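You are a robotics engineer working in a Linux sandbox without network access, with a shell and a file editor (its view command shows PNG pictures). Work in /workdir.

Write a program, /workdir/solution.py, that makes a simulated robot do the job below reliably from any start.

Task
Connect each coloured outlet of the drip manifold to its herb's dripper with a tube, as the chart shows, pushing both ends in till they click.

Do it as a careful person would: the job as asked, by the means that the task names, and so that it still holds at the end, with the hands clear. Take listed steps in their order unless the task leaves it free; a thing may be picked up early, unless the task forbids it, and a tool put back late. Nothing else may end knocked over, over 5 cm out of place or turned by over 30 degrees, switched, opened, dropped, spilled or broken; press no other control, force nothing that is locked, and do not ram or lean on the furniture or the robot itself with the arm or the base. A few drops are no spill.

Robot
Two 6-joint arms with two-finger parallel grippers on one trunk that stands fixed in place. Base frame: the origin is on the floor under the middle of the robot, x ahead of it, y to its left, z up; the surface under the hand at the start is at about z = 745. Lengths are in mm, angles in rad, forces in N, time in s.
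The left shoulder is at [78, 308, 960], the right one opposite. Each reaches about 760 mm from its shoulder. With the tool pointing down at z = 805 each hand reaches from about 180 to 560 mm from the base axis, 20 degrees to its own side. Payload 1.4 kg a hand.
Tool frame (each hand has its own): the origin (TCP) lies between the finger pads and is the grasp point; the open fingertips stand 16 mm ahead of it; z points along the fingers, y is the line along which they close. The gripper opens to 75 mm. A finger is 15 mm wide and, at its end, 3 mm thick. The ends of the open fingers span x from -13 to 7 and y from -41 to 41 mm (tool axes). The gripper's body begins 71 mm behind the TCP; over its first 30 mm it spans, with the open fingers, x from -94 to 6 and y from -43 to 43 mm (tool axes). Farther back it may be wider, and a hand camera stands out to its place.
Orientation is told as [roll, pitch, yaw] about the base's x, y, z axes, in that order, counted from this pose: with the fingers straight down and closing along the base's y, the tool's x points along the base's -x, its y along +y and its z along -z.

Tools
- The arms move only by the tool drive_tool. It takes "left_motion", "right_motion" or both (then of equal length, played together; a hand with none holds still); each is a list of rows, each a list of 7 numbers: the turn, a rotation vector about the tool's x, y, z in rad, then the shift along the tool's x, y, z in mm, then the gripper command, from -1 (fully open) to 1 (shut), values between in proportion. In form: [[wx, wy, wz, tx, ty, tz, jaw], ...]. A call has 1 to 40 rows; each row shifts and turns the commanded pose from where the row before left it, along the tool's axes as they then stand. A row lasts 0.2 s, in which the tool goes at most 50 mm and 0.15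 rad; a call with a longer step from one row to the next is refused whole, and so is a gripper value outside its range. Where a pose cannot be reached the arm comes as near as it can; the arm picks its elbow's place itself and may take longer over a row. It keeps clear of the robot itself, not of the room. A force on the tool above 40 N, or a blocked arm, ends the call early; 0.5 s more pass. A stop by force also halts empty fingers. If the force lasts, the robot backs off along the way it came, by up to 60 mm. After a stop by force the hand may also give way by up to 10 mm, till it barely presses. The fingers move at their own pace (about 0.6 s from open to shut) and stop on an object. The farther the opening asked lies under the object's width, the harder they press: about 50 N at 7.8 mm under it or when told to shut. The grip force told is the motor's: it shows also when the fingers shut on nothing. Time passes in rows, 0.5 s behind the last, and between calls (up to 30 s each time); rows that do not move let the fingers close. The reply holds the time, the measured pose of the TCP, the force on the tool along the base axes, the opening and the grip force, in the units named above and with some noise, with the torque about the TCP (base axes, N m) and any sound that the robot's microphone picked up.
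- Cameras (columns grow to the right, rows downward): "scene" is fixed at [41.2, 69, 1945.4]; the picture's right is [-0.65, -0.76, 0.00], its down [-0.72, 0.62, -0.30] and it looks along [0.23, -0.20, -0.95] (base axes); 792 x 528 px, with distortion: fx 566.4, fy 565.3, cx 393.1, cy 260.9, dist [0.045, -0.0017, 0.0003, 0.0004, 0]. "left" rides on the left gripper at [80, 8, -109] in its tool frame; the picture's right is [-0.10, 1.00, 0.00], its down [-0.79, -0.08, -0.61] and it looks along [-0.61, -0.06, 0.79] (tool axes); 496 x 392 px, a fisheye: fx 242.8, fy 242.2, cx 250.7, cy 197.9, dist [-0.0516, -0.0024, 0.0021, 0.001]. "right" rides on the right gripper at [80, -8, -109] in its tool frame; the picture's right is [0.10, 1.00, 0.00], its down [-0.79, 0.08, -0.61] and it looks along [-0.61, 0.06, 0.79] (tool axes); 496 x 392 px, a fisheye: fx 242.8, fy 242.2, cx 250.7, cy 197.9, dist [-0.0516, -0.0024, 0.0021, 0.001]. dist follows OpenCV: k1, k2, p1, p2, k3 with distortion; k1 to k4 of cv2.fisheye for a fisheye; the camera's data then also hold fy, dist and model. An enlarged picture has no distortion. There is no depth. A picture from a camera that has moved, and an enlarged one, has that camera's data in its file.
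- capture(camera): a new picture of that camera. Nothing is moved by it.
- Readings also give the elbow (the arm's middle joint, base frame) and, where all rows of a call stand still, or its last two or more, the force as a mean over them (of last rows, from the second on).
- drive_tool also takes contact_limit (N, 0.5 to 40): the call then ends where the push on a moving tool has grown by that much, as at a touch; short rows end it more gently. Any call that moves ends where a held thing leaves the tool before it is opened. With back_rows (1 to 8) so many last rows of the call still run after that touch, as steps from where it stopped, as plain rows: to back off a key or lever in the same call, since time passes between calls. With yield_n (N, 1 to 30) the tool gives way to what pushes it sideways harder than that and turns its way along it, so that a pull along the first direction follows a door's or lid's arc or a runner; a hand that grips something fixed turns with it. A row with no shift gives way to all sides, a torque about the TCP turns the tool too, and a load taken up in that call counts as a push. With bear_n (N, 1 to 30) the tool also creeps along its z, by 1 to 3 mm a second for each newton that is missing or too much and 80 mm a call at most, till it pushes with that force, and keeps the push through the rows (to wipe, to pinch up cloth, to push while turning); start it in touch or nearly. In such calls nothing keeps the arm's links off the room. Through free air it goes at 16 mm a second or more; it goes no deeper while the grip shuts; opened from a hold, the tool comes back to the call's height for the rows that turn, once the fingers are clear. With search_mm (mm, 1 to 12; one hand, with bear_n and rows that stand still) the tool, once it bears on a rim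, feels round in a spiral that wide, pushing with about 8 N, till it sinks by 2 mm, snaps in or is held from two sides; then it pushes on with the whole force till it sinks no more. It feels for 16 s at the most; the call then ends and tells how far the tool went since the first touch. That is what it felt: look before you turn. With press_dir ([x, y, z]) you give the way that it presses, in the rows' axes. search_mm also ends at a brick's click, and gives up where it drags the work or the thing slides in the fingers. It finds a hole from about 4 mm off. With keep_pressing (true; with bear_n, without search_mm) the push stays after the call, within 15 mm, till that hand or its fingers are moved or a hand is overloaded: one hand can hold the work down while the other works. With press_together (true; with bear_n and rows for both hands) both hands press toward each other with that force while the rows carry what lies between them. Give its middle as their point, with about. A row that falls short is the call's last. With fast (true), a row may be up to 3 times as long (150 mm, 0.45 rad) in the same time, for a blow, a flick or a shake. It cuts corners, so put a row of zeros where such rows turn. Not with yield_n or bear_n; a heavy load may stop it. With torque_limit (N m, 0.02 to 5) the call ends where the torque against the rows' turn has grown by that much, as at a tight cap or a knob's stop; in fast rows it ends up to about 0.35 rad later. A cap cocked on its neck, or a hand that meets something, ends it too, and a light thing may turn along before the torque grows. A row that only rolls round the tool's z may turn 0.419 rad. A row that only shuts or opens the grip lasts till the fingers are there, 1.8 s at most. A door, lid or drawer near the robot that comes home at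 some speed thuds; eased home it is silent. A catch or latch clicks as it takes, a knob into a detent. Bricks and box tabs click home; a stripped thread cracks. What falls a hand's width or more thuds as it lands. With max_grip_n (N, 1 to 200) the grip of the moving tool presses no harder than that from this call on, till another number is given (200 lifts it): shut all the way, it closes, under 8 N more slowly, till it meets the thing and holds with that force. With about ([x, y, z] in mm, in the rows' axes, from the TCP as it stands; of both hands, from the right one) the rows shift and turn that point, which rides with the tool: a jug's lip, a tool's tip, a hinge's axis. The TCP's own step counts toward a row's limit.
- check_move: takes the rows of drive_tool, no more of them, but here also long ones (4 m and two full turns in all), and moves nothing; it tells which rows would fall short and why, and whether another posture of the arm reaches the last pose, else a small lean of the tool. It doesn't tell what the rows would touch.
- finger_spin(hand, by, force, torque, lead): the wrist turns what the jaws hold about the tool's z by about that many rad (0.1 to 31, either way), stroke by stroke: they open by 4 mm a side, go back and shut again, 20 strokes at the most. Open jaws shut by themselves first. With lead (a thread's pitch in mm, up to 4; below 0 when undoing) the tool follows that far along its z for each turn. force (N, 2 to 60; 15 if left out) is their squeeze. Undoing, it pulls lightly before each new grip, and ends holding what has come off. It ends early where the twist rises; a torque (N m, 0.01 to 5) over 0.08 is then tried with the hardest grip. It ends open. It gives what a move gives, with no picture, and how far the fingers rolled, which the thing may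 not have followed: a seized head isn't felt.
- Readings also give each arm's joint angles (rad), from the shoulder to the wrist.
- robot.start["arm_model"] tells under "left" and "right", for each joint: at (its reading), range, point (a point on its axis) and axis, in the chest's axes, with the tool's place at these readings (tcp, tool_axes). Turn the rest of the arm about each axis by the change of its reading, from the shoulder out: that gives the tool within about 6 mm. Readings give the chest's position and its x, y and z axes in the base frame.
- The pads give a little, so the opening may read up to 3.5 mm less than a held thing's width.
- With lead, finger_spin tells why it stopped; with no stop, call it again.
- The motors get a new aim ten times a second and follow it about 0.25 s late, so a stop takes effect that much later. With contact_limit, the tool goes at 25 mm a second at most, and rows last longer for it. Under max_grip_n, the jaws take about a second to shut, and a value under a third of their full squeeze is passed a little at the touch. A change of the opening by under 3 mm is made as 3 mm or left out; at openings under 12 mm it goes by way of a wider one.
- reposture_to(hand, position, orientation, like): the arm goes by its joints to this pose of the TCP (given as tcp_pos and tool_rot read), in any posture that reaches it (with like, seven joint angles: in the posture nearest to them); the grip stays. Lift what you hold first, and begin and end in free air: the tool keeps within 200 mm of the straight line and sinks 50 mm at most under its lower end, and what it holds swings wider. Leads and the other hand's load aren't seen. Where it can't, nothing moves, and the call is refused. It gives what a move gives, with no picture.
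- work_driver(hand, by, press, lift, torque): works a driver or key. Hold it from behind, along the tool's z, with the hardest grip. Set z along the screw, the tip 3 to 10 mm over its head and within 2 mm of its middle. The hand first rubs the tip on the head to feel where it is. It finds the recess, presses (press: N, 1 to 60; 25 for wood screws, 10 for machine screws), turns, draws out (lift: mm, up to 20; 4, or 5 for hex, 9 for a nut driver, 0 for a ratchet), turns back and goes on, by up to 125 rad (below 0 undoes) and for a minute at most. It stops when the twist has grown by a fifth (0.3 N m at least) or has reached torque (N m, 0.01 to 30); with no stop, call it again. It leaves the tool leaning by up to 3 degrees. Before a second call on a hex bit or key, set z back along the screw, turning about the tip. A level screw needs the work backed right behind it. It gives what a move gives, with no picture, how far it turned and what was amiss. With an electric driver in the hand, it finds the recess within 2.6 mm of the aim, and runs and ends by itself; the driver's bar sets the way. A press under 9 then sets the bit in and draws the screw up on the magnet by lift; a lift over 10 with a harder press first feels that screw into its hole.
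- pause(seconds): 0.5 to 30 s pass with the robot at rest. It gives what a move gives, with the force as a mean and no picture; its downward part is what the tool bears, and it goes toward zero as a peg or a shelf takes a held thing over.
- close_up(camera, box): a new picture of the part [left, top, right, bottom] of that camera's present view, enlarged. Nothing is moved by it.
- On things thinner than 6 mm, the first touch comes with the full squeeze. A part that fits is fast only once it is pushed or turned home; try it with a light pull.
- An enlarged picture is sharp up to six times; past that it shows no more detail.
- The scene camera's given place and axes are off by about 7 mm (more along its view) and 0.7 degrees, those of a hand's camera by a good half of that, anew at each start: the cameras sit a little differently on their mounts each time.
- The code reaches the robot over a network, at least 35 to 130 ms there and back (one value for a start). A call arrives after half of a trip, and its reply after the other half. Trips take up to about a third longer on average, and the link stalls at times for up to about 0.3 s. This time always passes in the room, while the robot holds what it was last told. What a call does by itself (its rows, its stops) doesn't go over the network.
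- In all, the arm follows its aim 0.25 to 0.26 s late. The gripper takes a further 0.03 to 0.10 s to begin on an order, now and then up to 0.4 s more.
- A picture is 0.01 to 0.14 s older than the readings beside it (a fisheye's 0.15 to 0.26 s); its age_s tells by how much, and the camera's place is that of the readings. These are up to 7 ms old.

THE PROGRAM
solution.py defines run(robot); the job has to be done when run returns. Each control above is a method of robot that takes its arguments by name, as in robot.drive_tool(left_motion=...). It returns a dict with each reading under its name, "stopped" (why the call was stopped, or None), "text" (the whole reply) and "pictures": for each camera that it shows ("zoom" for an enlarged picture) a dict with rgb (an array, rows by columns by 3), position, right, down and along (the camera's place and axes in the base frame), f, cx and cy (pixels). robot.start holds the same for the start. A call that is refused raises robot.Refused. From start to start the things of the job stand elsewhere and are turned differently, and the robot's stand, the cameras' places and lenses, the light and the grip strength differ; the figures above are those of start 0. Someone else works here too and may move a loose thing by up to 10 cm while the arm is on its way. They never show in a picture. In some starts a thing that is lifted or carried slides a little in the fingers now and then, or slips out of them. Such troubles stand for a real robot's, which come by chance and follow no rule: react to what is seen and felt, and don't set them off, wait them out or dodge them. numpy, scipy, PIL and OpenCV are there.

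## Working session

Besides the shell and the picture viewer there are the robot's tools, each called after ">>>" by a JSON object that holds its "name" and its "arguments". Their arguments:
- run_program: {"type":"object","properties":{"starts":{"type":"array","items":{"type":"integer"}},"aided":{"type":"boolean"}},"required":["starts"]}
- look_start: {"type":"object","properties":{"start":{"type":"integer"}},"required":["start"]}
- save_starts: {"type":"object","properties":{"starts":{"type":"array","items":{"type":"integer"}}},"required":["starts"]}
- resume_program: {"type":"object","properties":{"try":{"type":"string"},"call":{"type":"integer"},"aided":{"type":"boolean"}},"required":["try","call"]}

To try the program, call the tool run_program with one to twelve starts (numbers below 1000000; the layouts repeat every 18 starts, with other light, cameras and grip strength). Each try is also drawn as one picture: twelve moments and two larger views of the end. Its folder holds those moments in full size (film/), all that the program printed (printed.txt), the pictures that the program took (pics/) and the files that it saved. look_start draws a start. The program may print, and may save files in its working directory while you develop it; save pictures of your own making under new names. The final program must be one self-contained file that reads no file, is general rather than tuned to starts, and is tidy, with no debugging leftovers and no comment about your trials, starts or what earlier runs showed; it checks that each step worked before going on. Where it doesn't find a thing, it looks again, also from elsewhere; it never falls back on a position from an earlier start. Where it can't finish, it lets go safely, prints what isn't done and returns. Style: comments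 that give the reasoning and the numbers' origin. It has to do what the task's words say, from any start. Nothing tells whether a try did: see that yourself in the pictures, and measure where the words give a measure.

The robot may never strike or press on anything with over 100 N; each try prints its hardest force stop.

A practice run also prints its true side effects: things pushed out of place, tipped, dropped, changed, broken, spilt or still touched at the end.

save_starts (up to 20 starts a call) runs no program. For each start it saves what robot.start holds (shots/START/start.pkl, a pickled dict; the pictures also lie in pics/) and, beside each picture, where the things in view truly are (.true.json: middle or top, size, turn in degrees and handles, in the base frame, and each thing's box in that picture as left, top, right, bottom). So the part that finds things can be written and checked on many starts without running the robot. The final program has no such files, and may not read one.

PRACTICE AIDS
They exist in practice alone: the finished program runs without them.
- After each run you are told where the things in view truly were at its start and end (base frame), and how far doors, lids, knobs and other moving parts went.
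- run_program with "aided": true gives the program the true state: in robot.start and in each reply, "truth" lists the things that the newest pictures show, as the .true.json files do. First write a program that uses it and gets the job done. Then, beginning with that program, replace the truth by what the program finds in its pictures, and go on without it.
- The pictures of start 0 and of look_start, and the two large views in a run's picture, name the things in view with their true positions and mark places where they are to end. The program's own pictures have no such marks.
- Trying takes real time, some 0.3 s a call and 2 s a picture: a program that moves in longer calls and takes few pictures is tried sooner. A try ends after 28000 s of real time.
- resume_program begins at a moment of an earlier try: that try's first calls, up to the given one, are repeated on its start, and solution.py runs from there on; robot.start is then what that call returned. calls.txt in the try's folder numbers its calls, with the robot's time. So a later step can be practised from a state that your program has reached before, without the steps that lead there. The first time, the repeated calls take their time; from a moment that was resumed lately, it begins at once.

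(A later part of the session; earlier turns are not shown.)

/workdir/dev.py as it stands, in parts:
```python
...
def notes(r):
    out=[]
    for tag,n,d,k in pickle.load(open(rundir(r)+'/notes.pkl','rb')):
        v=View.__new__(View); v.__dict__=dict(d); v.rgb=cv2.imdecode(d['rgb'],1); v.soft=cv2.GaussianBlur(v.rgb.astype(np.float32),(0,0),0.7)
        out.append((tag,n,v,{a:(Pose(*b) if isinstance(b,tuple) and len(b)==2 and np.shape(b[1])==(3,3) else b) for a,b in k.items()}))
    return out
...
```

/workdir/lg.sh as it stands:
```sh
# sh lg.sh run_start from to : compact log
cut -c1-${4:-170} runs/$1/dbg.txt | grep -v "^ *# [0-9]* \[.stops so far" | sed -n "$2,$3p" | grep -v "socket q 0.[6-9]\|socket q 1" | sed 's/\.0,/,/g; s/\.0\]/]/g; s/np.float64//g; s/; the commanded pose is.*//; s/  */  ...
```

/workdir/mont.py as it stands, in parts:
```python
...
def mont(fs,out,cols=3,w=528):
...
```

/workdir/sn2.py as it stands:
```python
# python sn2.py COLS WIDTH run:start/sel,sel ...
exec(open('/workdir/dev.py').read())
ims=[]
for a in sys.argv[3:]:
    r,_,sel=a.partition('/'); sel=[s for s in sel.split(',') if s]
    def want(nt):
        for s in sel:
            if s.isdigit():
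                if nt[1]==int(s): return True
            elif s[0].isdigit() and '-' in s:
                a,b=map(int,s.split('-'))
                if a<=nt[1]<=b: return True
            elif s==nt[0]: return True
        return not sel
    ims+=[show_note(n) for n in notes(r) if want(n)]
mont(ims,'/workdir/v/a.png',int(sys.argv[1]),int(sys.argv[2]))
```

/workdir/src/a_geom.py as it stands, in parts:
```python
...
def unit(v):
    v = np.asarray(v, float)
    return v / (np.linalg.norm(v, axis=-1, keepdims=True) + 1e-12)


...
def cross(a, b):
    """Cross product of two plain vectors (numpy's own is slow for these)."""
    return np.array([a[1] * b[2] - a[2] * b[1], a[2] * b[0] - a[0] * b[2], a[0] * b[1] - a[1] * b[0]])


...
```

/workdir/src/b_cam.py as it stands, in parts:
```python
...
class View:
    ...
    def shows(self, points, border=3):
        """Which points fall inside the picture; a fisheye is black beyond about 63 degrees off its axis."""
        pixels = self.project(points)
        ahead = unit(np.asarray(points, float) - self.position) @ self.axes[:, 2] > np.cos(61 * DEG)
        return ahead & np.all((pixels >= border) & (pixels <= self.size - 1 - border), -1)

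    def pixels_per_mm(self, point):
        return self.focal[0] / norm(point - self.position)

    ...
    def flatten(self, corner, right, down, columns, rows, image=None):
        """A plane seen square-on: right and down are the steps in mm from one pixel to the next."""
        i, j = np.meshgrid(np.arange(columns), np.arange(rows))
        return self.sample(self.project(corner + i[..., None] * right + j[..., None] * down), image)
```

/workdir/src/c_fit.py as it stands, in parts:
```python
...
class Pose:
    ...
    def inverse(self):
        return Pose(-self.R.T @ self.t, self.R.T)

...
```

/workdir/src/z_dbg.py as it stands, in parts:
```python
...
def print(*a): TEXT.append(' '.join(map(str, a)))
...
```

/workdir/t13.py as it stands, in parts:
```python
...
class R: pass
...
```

```bash
cd /workdir; sh lg.sh 032_start18 12 40 150; echo; sh lg.sh 032_start13 69 96 150;  python sn2.py 4 490 32:18/62-100 32:13/144-185
```

```text
 lay az -90 yaw -90 slant 32
 lower out 300 height 340 far [ -3.3 -231.8 268.9]
 held slant 83.7 lat -0.4 face [12.8 -0.6 13.7] over 14.3 q 0.73 tilt 39.2 w 12.7 ([278, -287, 825], -179, 40)
 pivot push 3.0 short -1.4 dz -3.4 give 4.6 [-3.3 3.9 -0.8] (5.7, 0.1)
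 pivot push 2.7 short 4.1 dz -0.1 give 4.5 [ 0.2 -4.1 -0.1] (4.7, 0.1)
 pivot push 3.6 short 2.1 dz 0.1 give 4.6 [ 3.2 -7.4 0.4] (5.5, 0.0)
 pivot push 4.1 short 0.4 dz -0.3 give 4.6 [-1.4 -1.4 0.7] (5, 0.1)
 held slant 21.4 lat -0.6 face [ 4.2 -0.7 23.6] over 16.4 q 0.83 tilt 21.9 w 12.7 ([279, -266, 818], -174, 19)
 pivot push 3.0 short -14.1 dz 11.7 give 4.9 [ 0.1 1.8 -0.3] (6.4, 0.0)
 held slant 23.9 lat -0.5 face [ 4.4 -0.9 24.8] over 17.6 q 0.70 tilt 11.6 w 12.7 ([285, -253, 843], -174, 11)
 pivot push 3.0 short -4.6 dz 4.1 give 5.2 [-1.8 5.1 -0.2] (5.2, 0.0)
 pivot push 2.1 short -7.8 dz 7.7 give 5.1 [-1. 1.4 0. ] (5.2, 0.0)
 held slant 44.5 lat 0.0 face [ 7.7 -0.9 24. ] over 17.4 q 0.67 tilt 9.4 w 12.7 ([280, -249, 835], -173, 10)
 held slant 46.5 lat -0.2 face [ 7.7 -0.9 24.3] over 17.5 q 0.69 tilt 2.5 w 12.7 ([279, -252, 821], -173, 1)
 held slant 47.5 lat -0.7 face [ 7.5 -0.9 24.5] over 17.4 q 0.78 tilt 2.6 w 12.7 ([279, -248, 817], -173, 1)
 entry side -1.9 up 0.6 along -4.5 theta 71 ([279, -248, 817], -173, 1)
 held slant 46.3 lat -0.1 face [ 8. -1.1 24.2] over 17.7 q 0.87 tilt 0.5 w 12.7 ([279, -248, 817], -173, 2)
 entry side -1.3 up 1.0 along -3.4 theta 71 ([279, -248, 817], -173, 2)
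 held slant 46.3 lat 0.0 face [ 7.4 -0.9 24. ] over 17.1 q 0.84 tilt 0.5 w 12.7 ([279, -249, 817], -173, 1)
 entry side -2.0 up 1.3 along -2.6 theta 70 ([279, -249, 817], -173, 1)
 held slant 46.6 lat 0.1 face [ 7.8 -0.9 23.8] over 17.3 q 0.75 tilt 0.4 w 12.7 ([280, -256, 813], -173, 1)

 lay az 105 yaw 95 slant 20
 lower out 260 height 480 far [-27.9 132.2 268.8]
 held slant 84.0 lat -0.0 face [11.5 1.3 11.9] over 12.8 q 0.80 tilt 39.7 w 12.6 ([330, 44, 807], 167, 1)
 pivot push 3.0 short 2.8 dz -0.7 give 4.7 [ 0.2 3.3 -0.2] (0, 4.9)
 pivot push 3.6 short 2.4 dz 1.0 give 4.6 [-0.1 3.5 0. ] (0.1, 4.6)
 pivot push 4.1 short 1.0 dz 0.5 give 4.7 [0.1 4.2 1.5] (0, 5.0)
 held slant 35.2 lat -0.0 face [ 3.7 2.7 22.3] over 14.4 q 0.77 tilt 8.2 w 12.6 ([330, 44, 807], 167, 1)
 pivot push 3.0 short -6.5 dz 2.3 give 6.2 [-1.4 0.9 0.2] (0.1, 4.6)
 pivot push 2.0 short -2.3 dz 2.5 give 6.2 [-0.9 1.6 0.8] (0.1, 5.8)
 held slant 39.2 lat 0.7 face [ 4.8 1.5 22.5] over 14.9 q 0.91 tilt 20.9 w 12.9 ([331, 45, 807], 167, 4)
 pivot push 3.0 short -11.5 dz 3.2 give 6.3 [-1.4 1.4 -0.3] (0, 7.0)
 held slant 41.4 lat 0.4 face [ 4.4 1.2 22.7] over 14.6 q 0.81 tilt 23.5 w 12.9 ([331, 45, 807], 167, 4)
 pivot push 3.0 short -10.8 dz 4.7 give 6.3 [-1.7 0.6 -1.2] (0, 7.5)
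 pivot push 1.3 short -5.7 dz 4.9 give 6.3 [-0.5 1.2 -1.4] (0.1, 7.3)
 held slant 43.7 lat 0.6 face [ 5.1 1.6 22.4] over 14.6 q 0.86 tilt 25.9 w 12.9 ([331, 45, 807], 167, 4)
 held slant 43.2 lat 0.5 face [ 5.6 1.3 21.7] over 14.5 q 0.73 tilt 2.6 w 12.9 ([331, 44, 808], 167, 3)
 held slant 44.0 lat 0.4 face [ 5.5 1.6 22.5] over 15.0 q 0.76 tilt 1.6 w 12.9 ([330, 44, 808], 168, 2)
 entry side -3.5 up 0.2 along -4.8 theta 69 ([330, 44, 808], 168, 2)
 held slant 45.4 lat 0.3 face [ 5.8 1.6 22.4] over 14.9 q 0.54 tilt 1.7 w 12.9 ([330, 43, 808], 168, 3)
 socket q 0.57 [-0.6 -1.2 1.9] tip [-2. -0.7 -2.5]
 entry side -0.6 up 0.7 along -3.5 theta 70 ([330, 43, 808], 168, 3)
```

View /workdir/v/a.png

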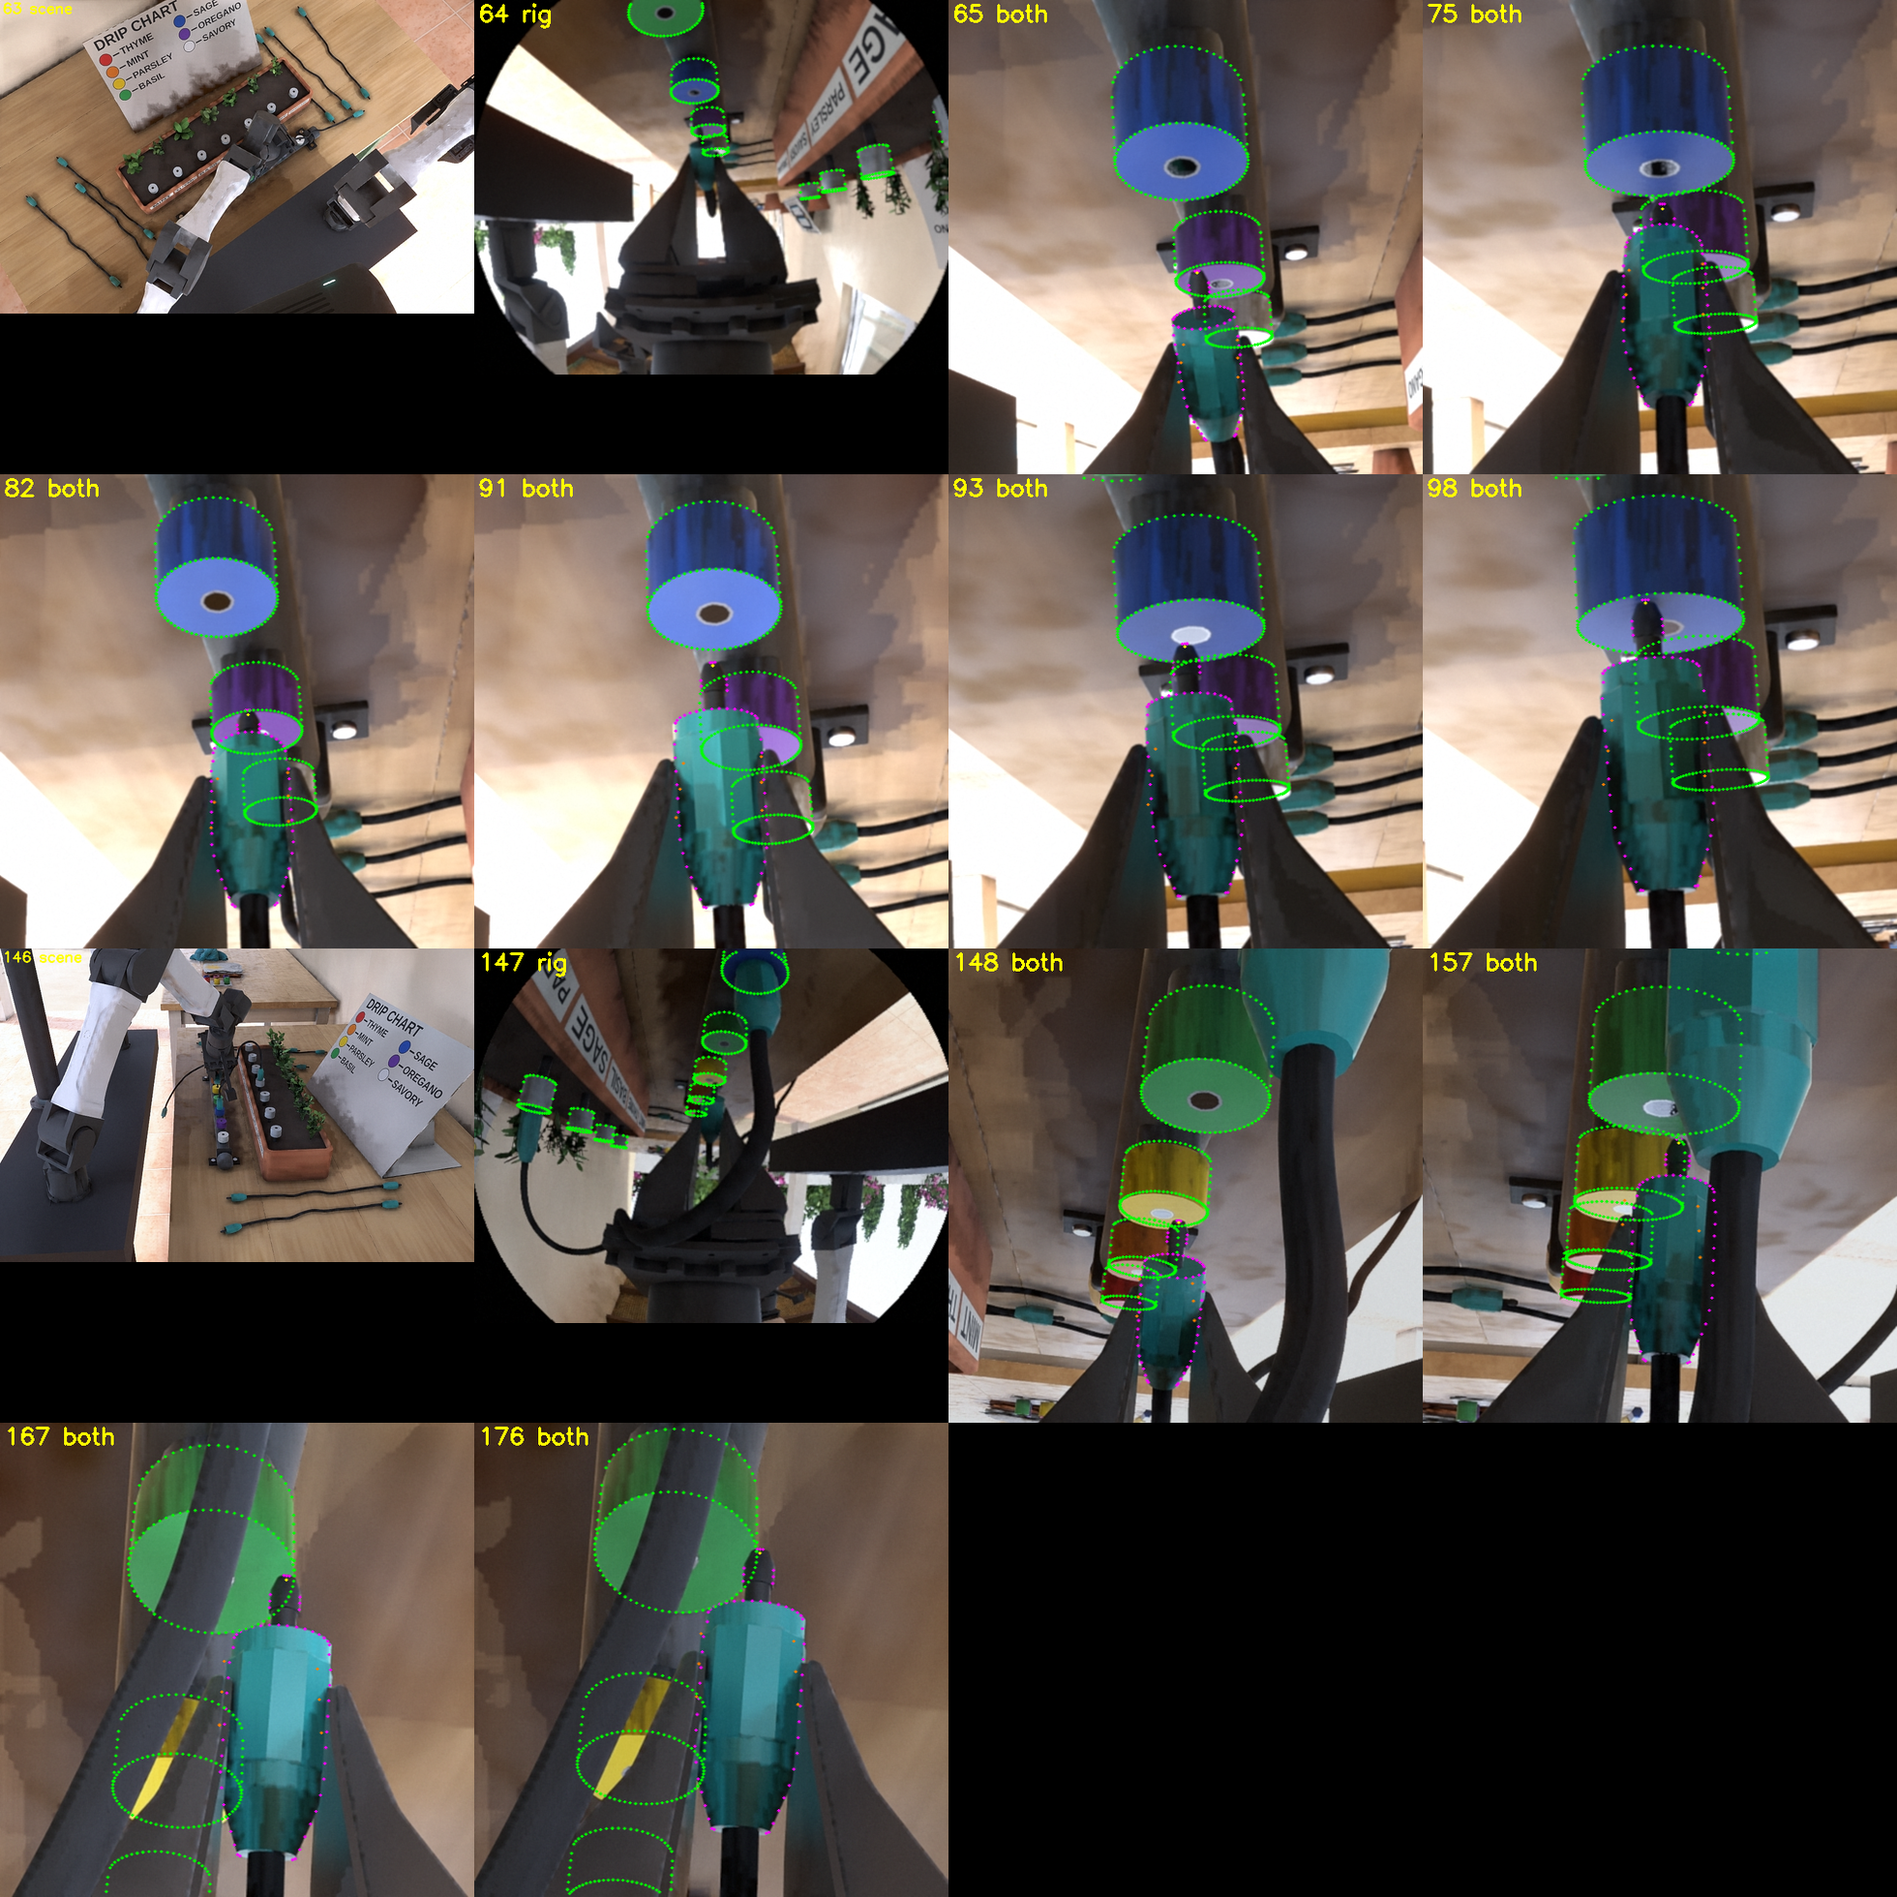

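```bash
cd /workdir; for s in 13 14 7 18 6; do grep -B3 "not where it was seen" runs/032_start$s/dbg.txt | cut -c1-130 | sed "s/^/$s /"; done; python sn2.py 4 490 32:13/219,604,668 32:7/486 32:18/506,607 32:14/40-56
```

```text
13  E2 left 217 landed 192 133 21 -139 cost 3.3849916410678076
13   grasp [-60.  28.  60.] 34.0
13   rest q -0.19 tilt 24 az 175 [-126.5  131.2   14.6] ([330.0, 43.0, 808.0], 167.0, 3)
13 TROUBLE the connector is not where it was seen 219
13 --
13   grasp [ 0.  0. 68.] 34.0
13   rest q 0.88 tilt 43 az 102 [ 76.8 337.   14.7] ([317.0, 478.0, 753.0], 57.0, 94)
13   rest q 0.76 tilt 51 az 101 [ 73.6 373.5  13.6] ([317.0, 478.0, 753.0], 59.0, 94)
13 TROUBLE the connector is not where it was seen 604
13 --
13 TUBE (6, 12) right 6 -70 665 924.0
13   grasp [ 0.  0. 76.] 34.0
13   rest q 1.05 tilt 92 az -161 [  -6.3 -404.6    4.9] ([326.0, -304.0, 752.0], -72.0, 90)
13 TROUBLE the connector is not where it was seen 668
14   rest q 0.41 tilt 93 az 176 [-51.7 392.1   5.6] ([179.0, 240.0, 752.0], -90.0, 90)
14   grasp [ 0.  0. 68.] 34.0
14   rest q 0.28 tilt 90 az 177 [-50.7 390.9   6.3] ([179.0, 240.0, 752.0], -90.0, 90)
14 TROUBLE the connector is not where it was seen 52
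14 --
14 TUBE (4, 10) left 4 -90 201 307.2
14   grasp [ 0. 14. 44.] 34.0
14   rest q 0.10 tilt 36 az 5 [45.6 -7.1 15.8] ([279.0, -171.0, 756.0], 80.0, 62)
14 TROUBLE the connector is not where it was seen 205
7 TUBE (2, 11) right 11 -110 484 718.1
7   grasp [15.  0. 68.] 34.0
7   rest q -0.19 tilt 46 az 89 [ 98.4 -89.3  88. ] ([381.0, -342.0, 825.0], 162.0, 59)
7 TROUBLE the connector is not where it was seen 486
18   rest q 0.69 tilt 3 az -103 [104.  -70.4 112.4] ([385.0, -274.0, 855.0], 144.0, 1)
18   rest q 0.72 tilt 8 az 87 [106.  -76.5 106.9] ([385.0, -274.0, 855.0], 144.0, 1)
18   rest q 0.13 tilt 15 az -97 [105.6 -76.4 109.2] ([385.0, -274.0, 855.0], 144.0, 1)
18 TROUBLE the connector is not where it was seen 506
18 --
18   rest q 0.44 tilt 18 az -178 [113.  -59.9 109.6] ([393.0, -262.0, 856.0], -162.0, 71)
18   grasp [-30.   0.  52.] 34.0
18   rest q -0.27 tilt 22 az -176 [113.8 -57.2 116.3] ([397.0, -259.0, 850.0], -142.0, 87)
18 TROUBLE the connector is not where it was seen 607
6   grasp [ 15. -14.  60.] 34.0
6      # 302 ['stops so far=1, the hardest at 40 N']
6   rest q 0.14 tilt 92 az -131 [46.5 87.5 10.3] ([403.0, 140.0, 763.0], 91.0, 26)
6 TROUBLE the connector is not where it was seen 303
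```

View /workdir/v/a.png

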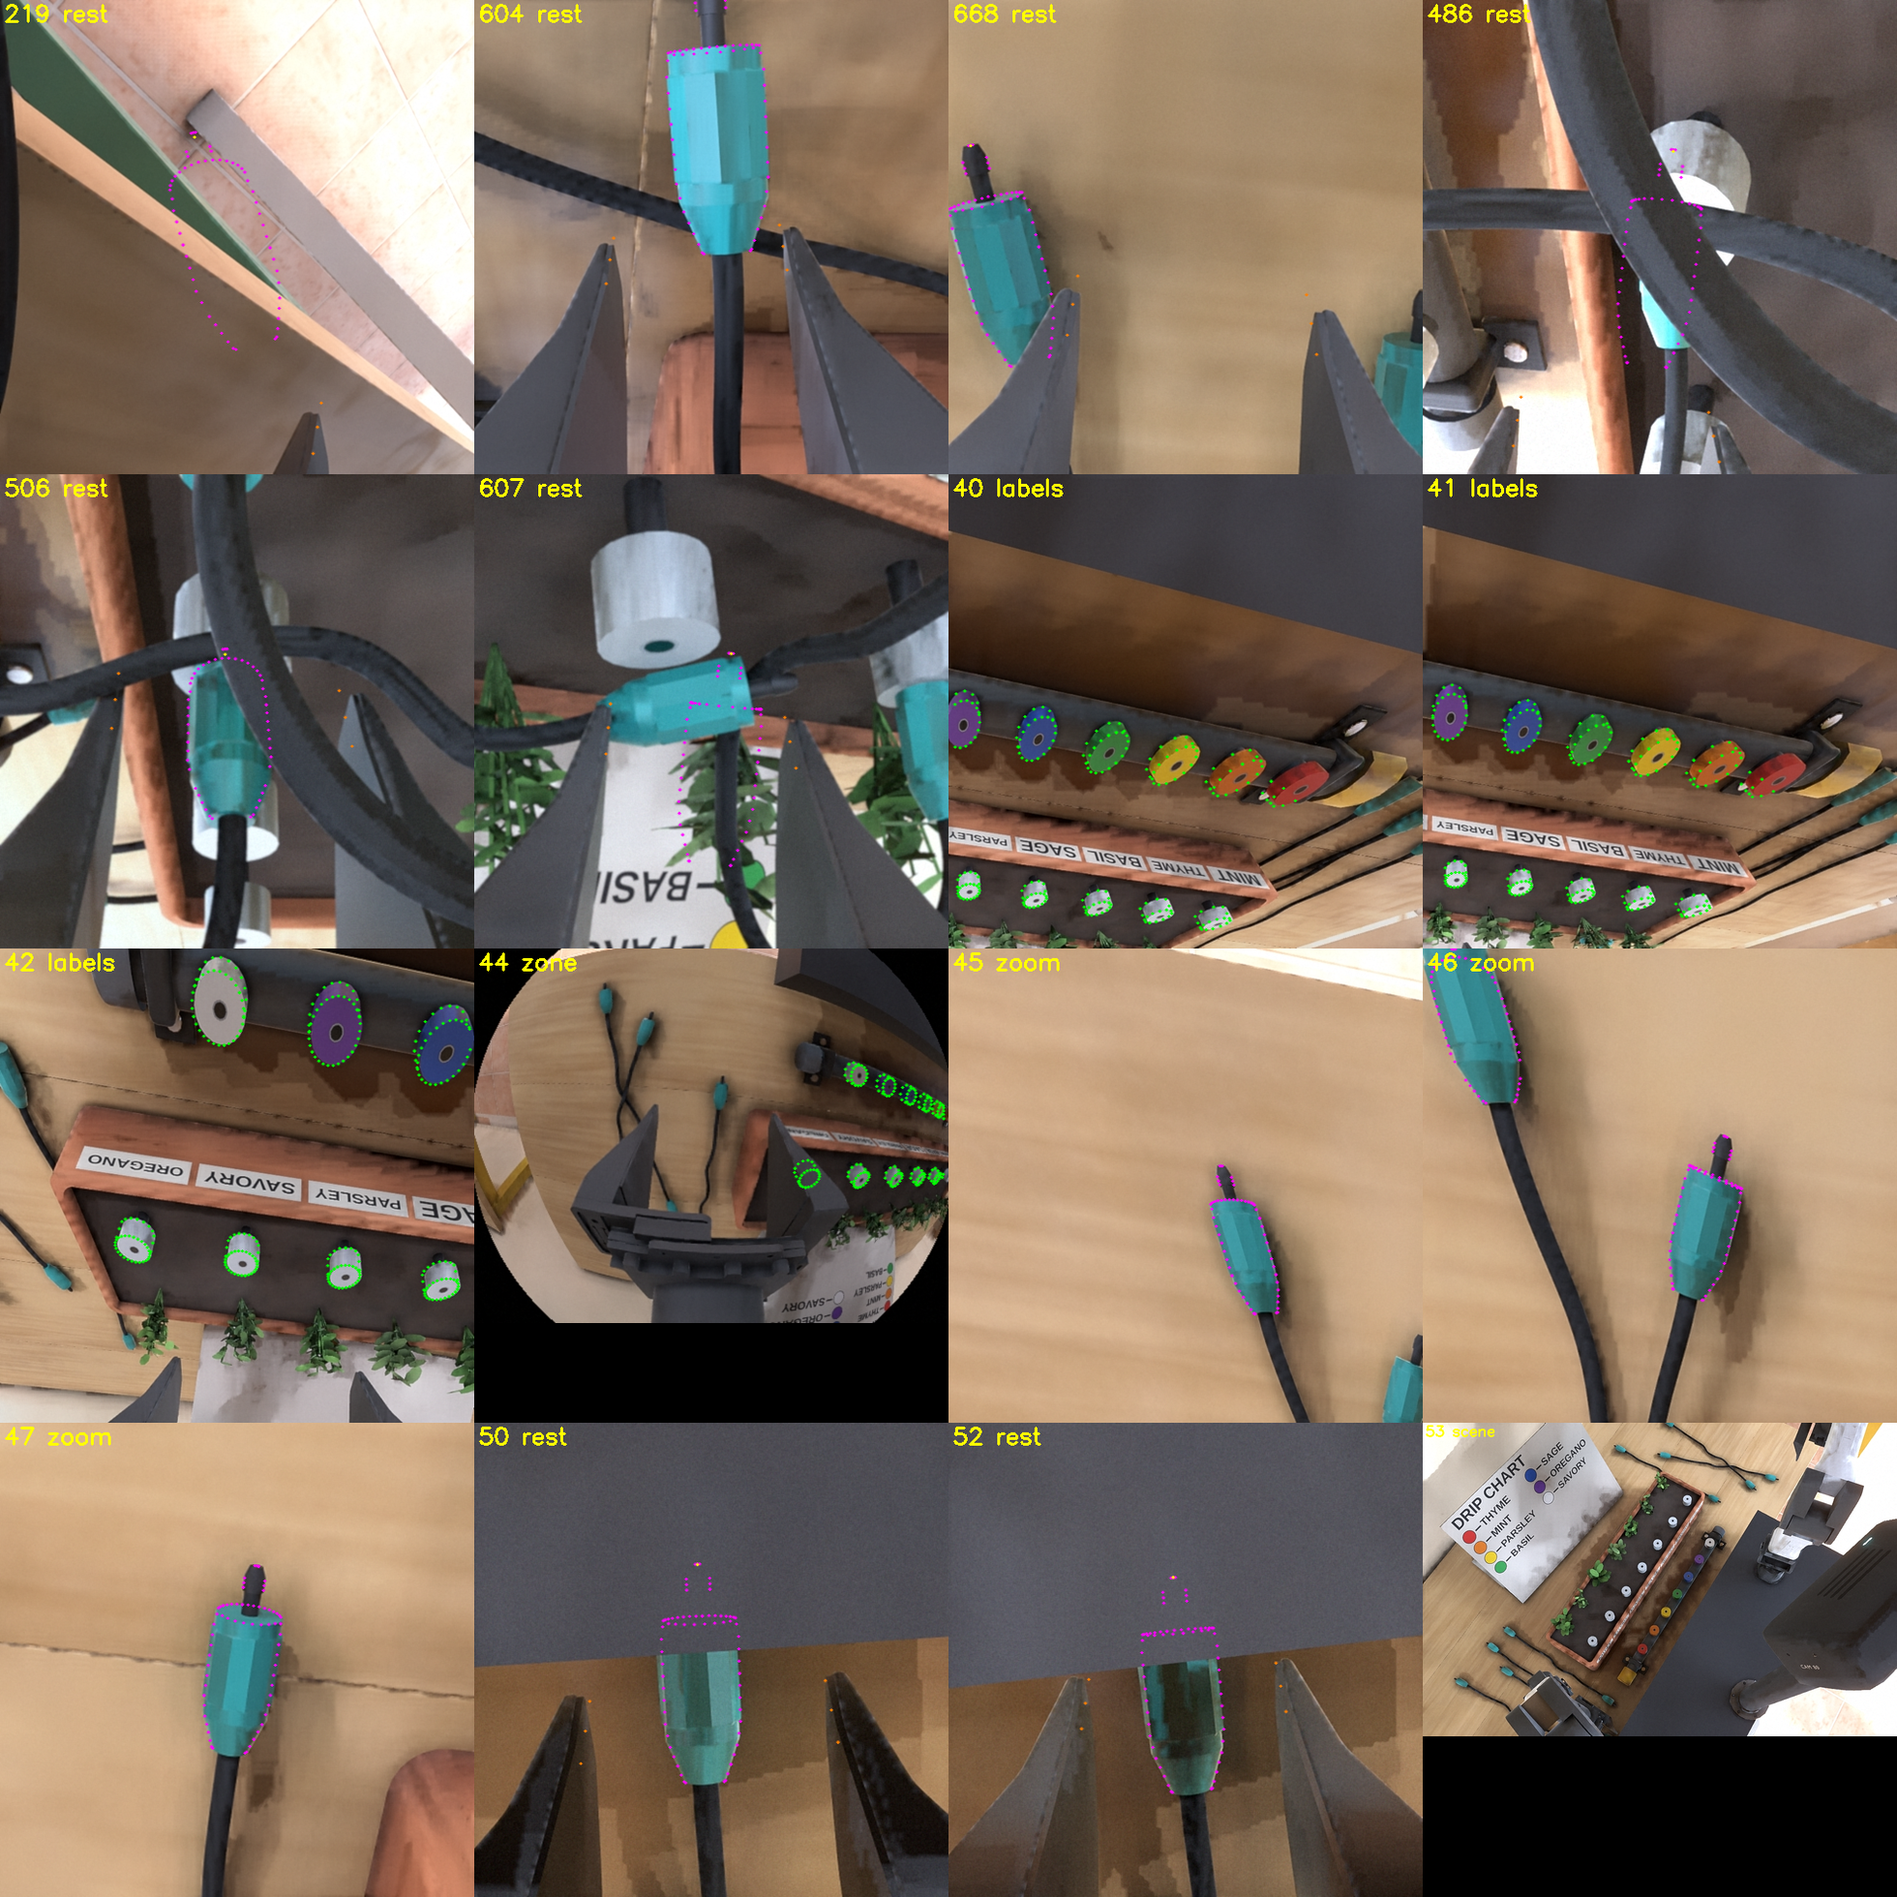

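```bash
cd /workdir; cp -r src old/src_032; cat t13.py; cat > t32.py <<'E'
exec(open('dev.py').read())
ims=[]
def crop(v,rig,c,half=45,px=600):
    # synthetic enlarged look at rig point c
    ray=unit(rig(c)-v.position); r=unit(cross(ray,rig.R[:,2])); d=cross(ray,r); s=2*half/px
    corner=rig(c)-half*r-half*d
    im=v.flatten(corner,r*s,d*s,px,px,v.rgb)
    def pr(P):
        P=rig(P); t=((rig(c)-v.position)@ray)/((P-v.position)@ray); X=v.position+(P-v.position)*t[:,None]-corner
        return np.c_[X@r,X@d]/s
    sg=np.sign(c[1]); xs=np.arange(95,215,6.)
    for y,z,col in ((269,71,(0,255,0)),(260,71,(255,255,0)),(260,58,(0,255,255)),(269,0,(255,0,255))):
        for u in pr(np.c_[xs,0*xs+sg*y,0*xs+z]): cv2.circle(im,tuple(int(a) for a in u),2,col,-1)
    return im
for r in ('32:14','32:13','32:6'):
  for tag,n,v,k in notes(r):
    rig=k.get('rig')
    if rig is None or tag=='scene': continue
    for sg in (1,-1):
        c=np.array([145,sg*265.,66]); P=rig(c)
        if v.shows(P[None],25)[0] and v.pixels_per_mm(P)>1.75:
            e=rig.inverse()(v.position)-c
            im=crop(v,rig,c); cv2.putText(im,f'{r} {n} {e.round()}',(4,22),0,0.7,(255,255,255),2); ims.append((v.pixels_per_mm(P),im))
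ims.sort(key=lambda a:-a[0]); print(len(ims),[round(a[0],1) for a in ims]); mont([a[1] for a in ims[:12]],'v/a.png',4,480)
E
python t32.py
```

```text
exec(open('/workdir/dev.py').read())
from multiprocessing import Pool
class R: pass
RIG=[(284,-194),(284,-154),(338,-2),(328,-200),(328,-196),(268,-190),(379,48),(280,-248),(328,2),(282,-128),(326,0),(242,-104),(330,4),(329,98),(230,-172),(334,-10),(282,-142),(274,-154)]
M=[1,0,4,2,3,6,5]
def one(s):
    r=R(); r.start=start(s); arms=[Arm(r,h) for h in HANDS]; cal=Calibration(Pose([*RIG[s],745])); room=Room(cal); t=time.time()
    for a in arms: a.calibration=cal
    out=f'{s} {RIG[s]}'
    for o in (4,3,2,0,6,1,5):
        pair=(o,7+M[o]); b=best_laying(room,arms,pair)
        a=min(b,key=lambda a:b[a][0]); c,f,z=b[a]; other=max(v[0] for v in b.values())
        if f is None: out+=f'\n   {o}: none'
        else:
            c1,y1,_=best_plugging(room,a,f,GRASP_SLANT,starting_yaws(z)); sec=sum(pair)-f; e=landing(room,f,z)
            a2=min(arms,key=lambda a:best_grasp(room,a,e)[0]+best_finishing(room,a,f,sec)[0]); c2,y2,_=best_finishing(room,a2,f,sec)
            out+=f'\n   {o}: {c:.1f} ({other:.1f}) {a.hand[0]} {"O" if f<7 else "D"} az {z/DEG:.0f} yaw {wrap(y1)/DEG:.0f} [{c1:.1f}] -> {a2.hand[0]} g{best_grasp(room,a2,e)[0]:.1f} yaw {wrap(y2)/DEG:.0f} [{c2:.1f}] need {tube_needed(room,f,sec,y2):.0f}'
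        room.filled|=set(pair); room.joined.append(pair)
    return out+f'  t={time.time()-t:.0f}'
with Pool(2) as P:
    for o in P.map(one,list(map(int,sys.argv[1:]))): print(o)
20 [np.float64(6.5), np.float64(6.3), np.float64(6.2), np.float64(6.0), np.float64(5.9), np.float64(5.9), np.float64(5.9), np.float64(5.8), np.float64(5.6), np.float64(4.3), np.float64(4.1), np.float64(3.7), np.float64(3.6), np.float64(3.4), np.float64(2.7), np.float64(2.3), np.float64(2.3), np.float64(2.2), np.float64(2.0), np.float64(2.0)]
```

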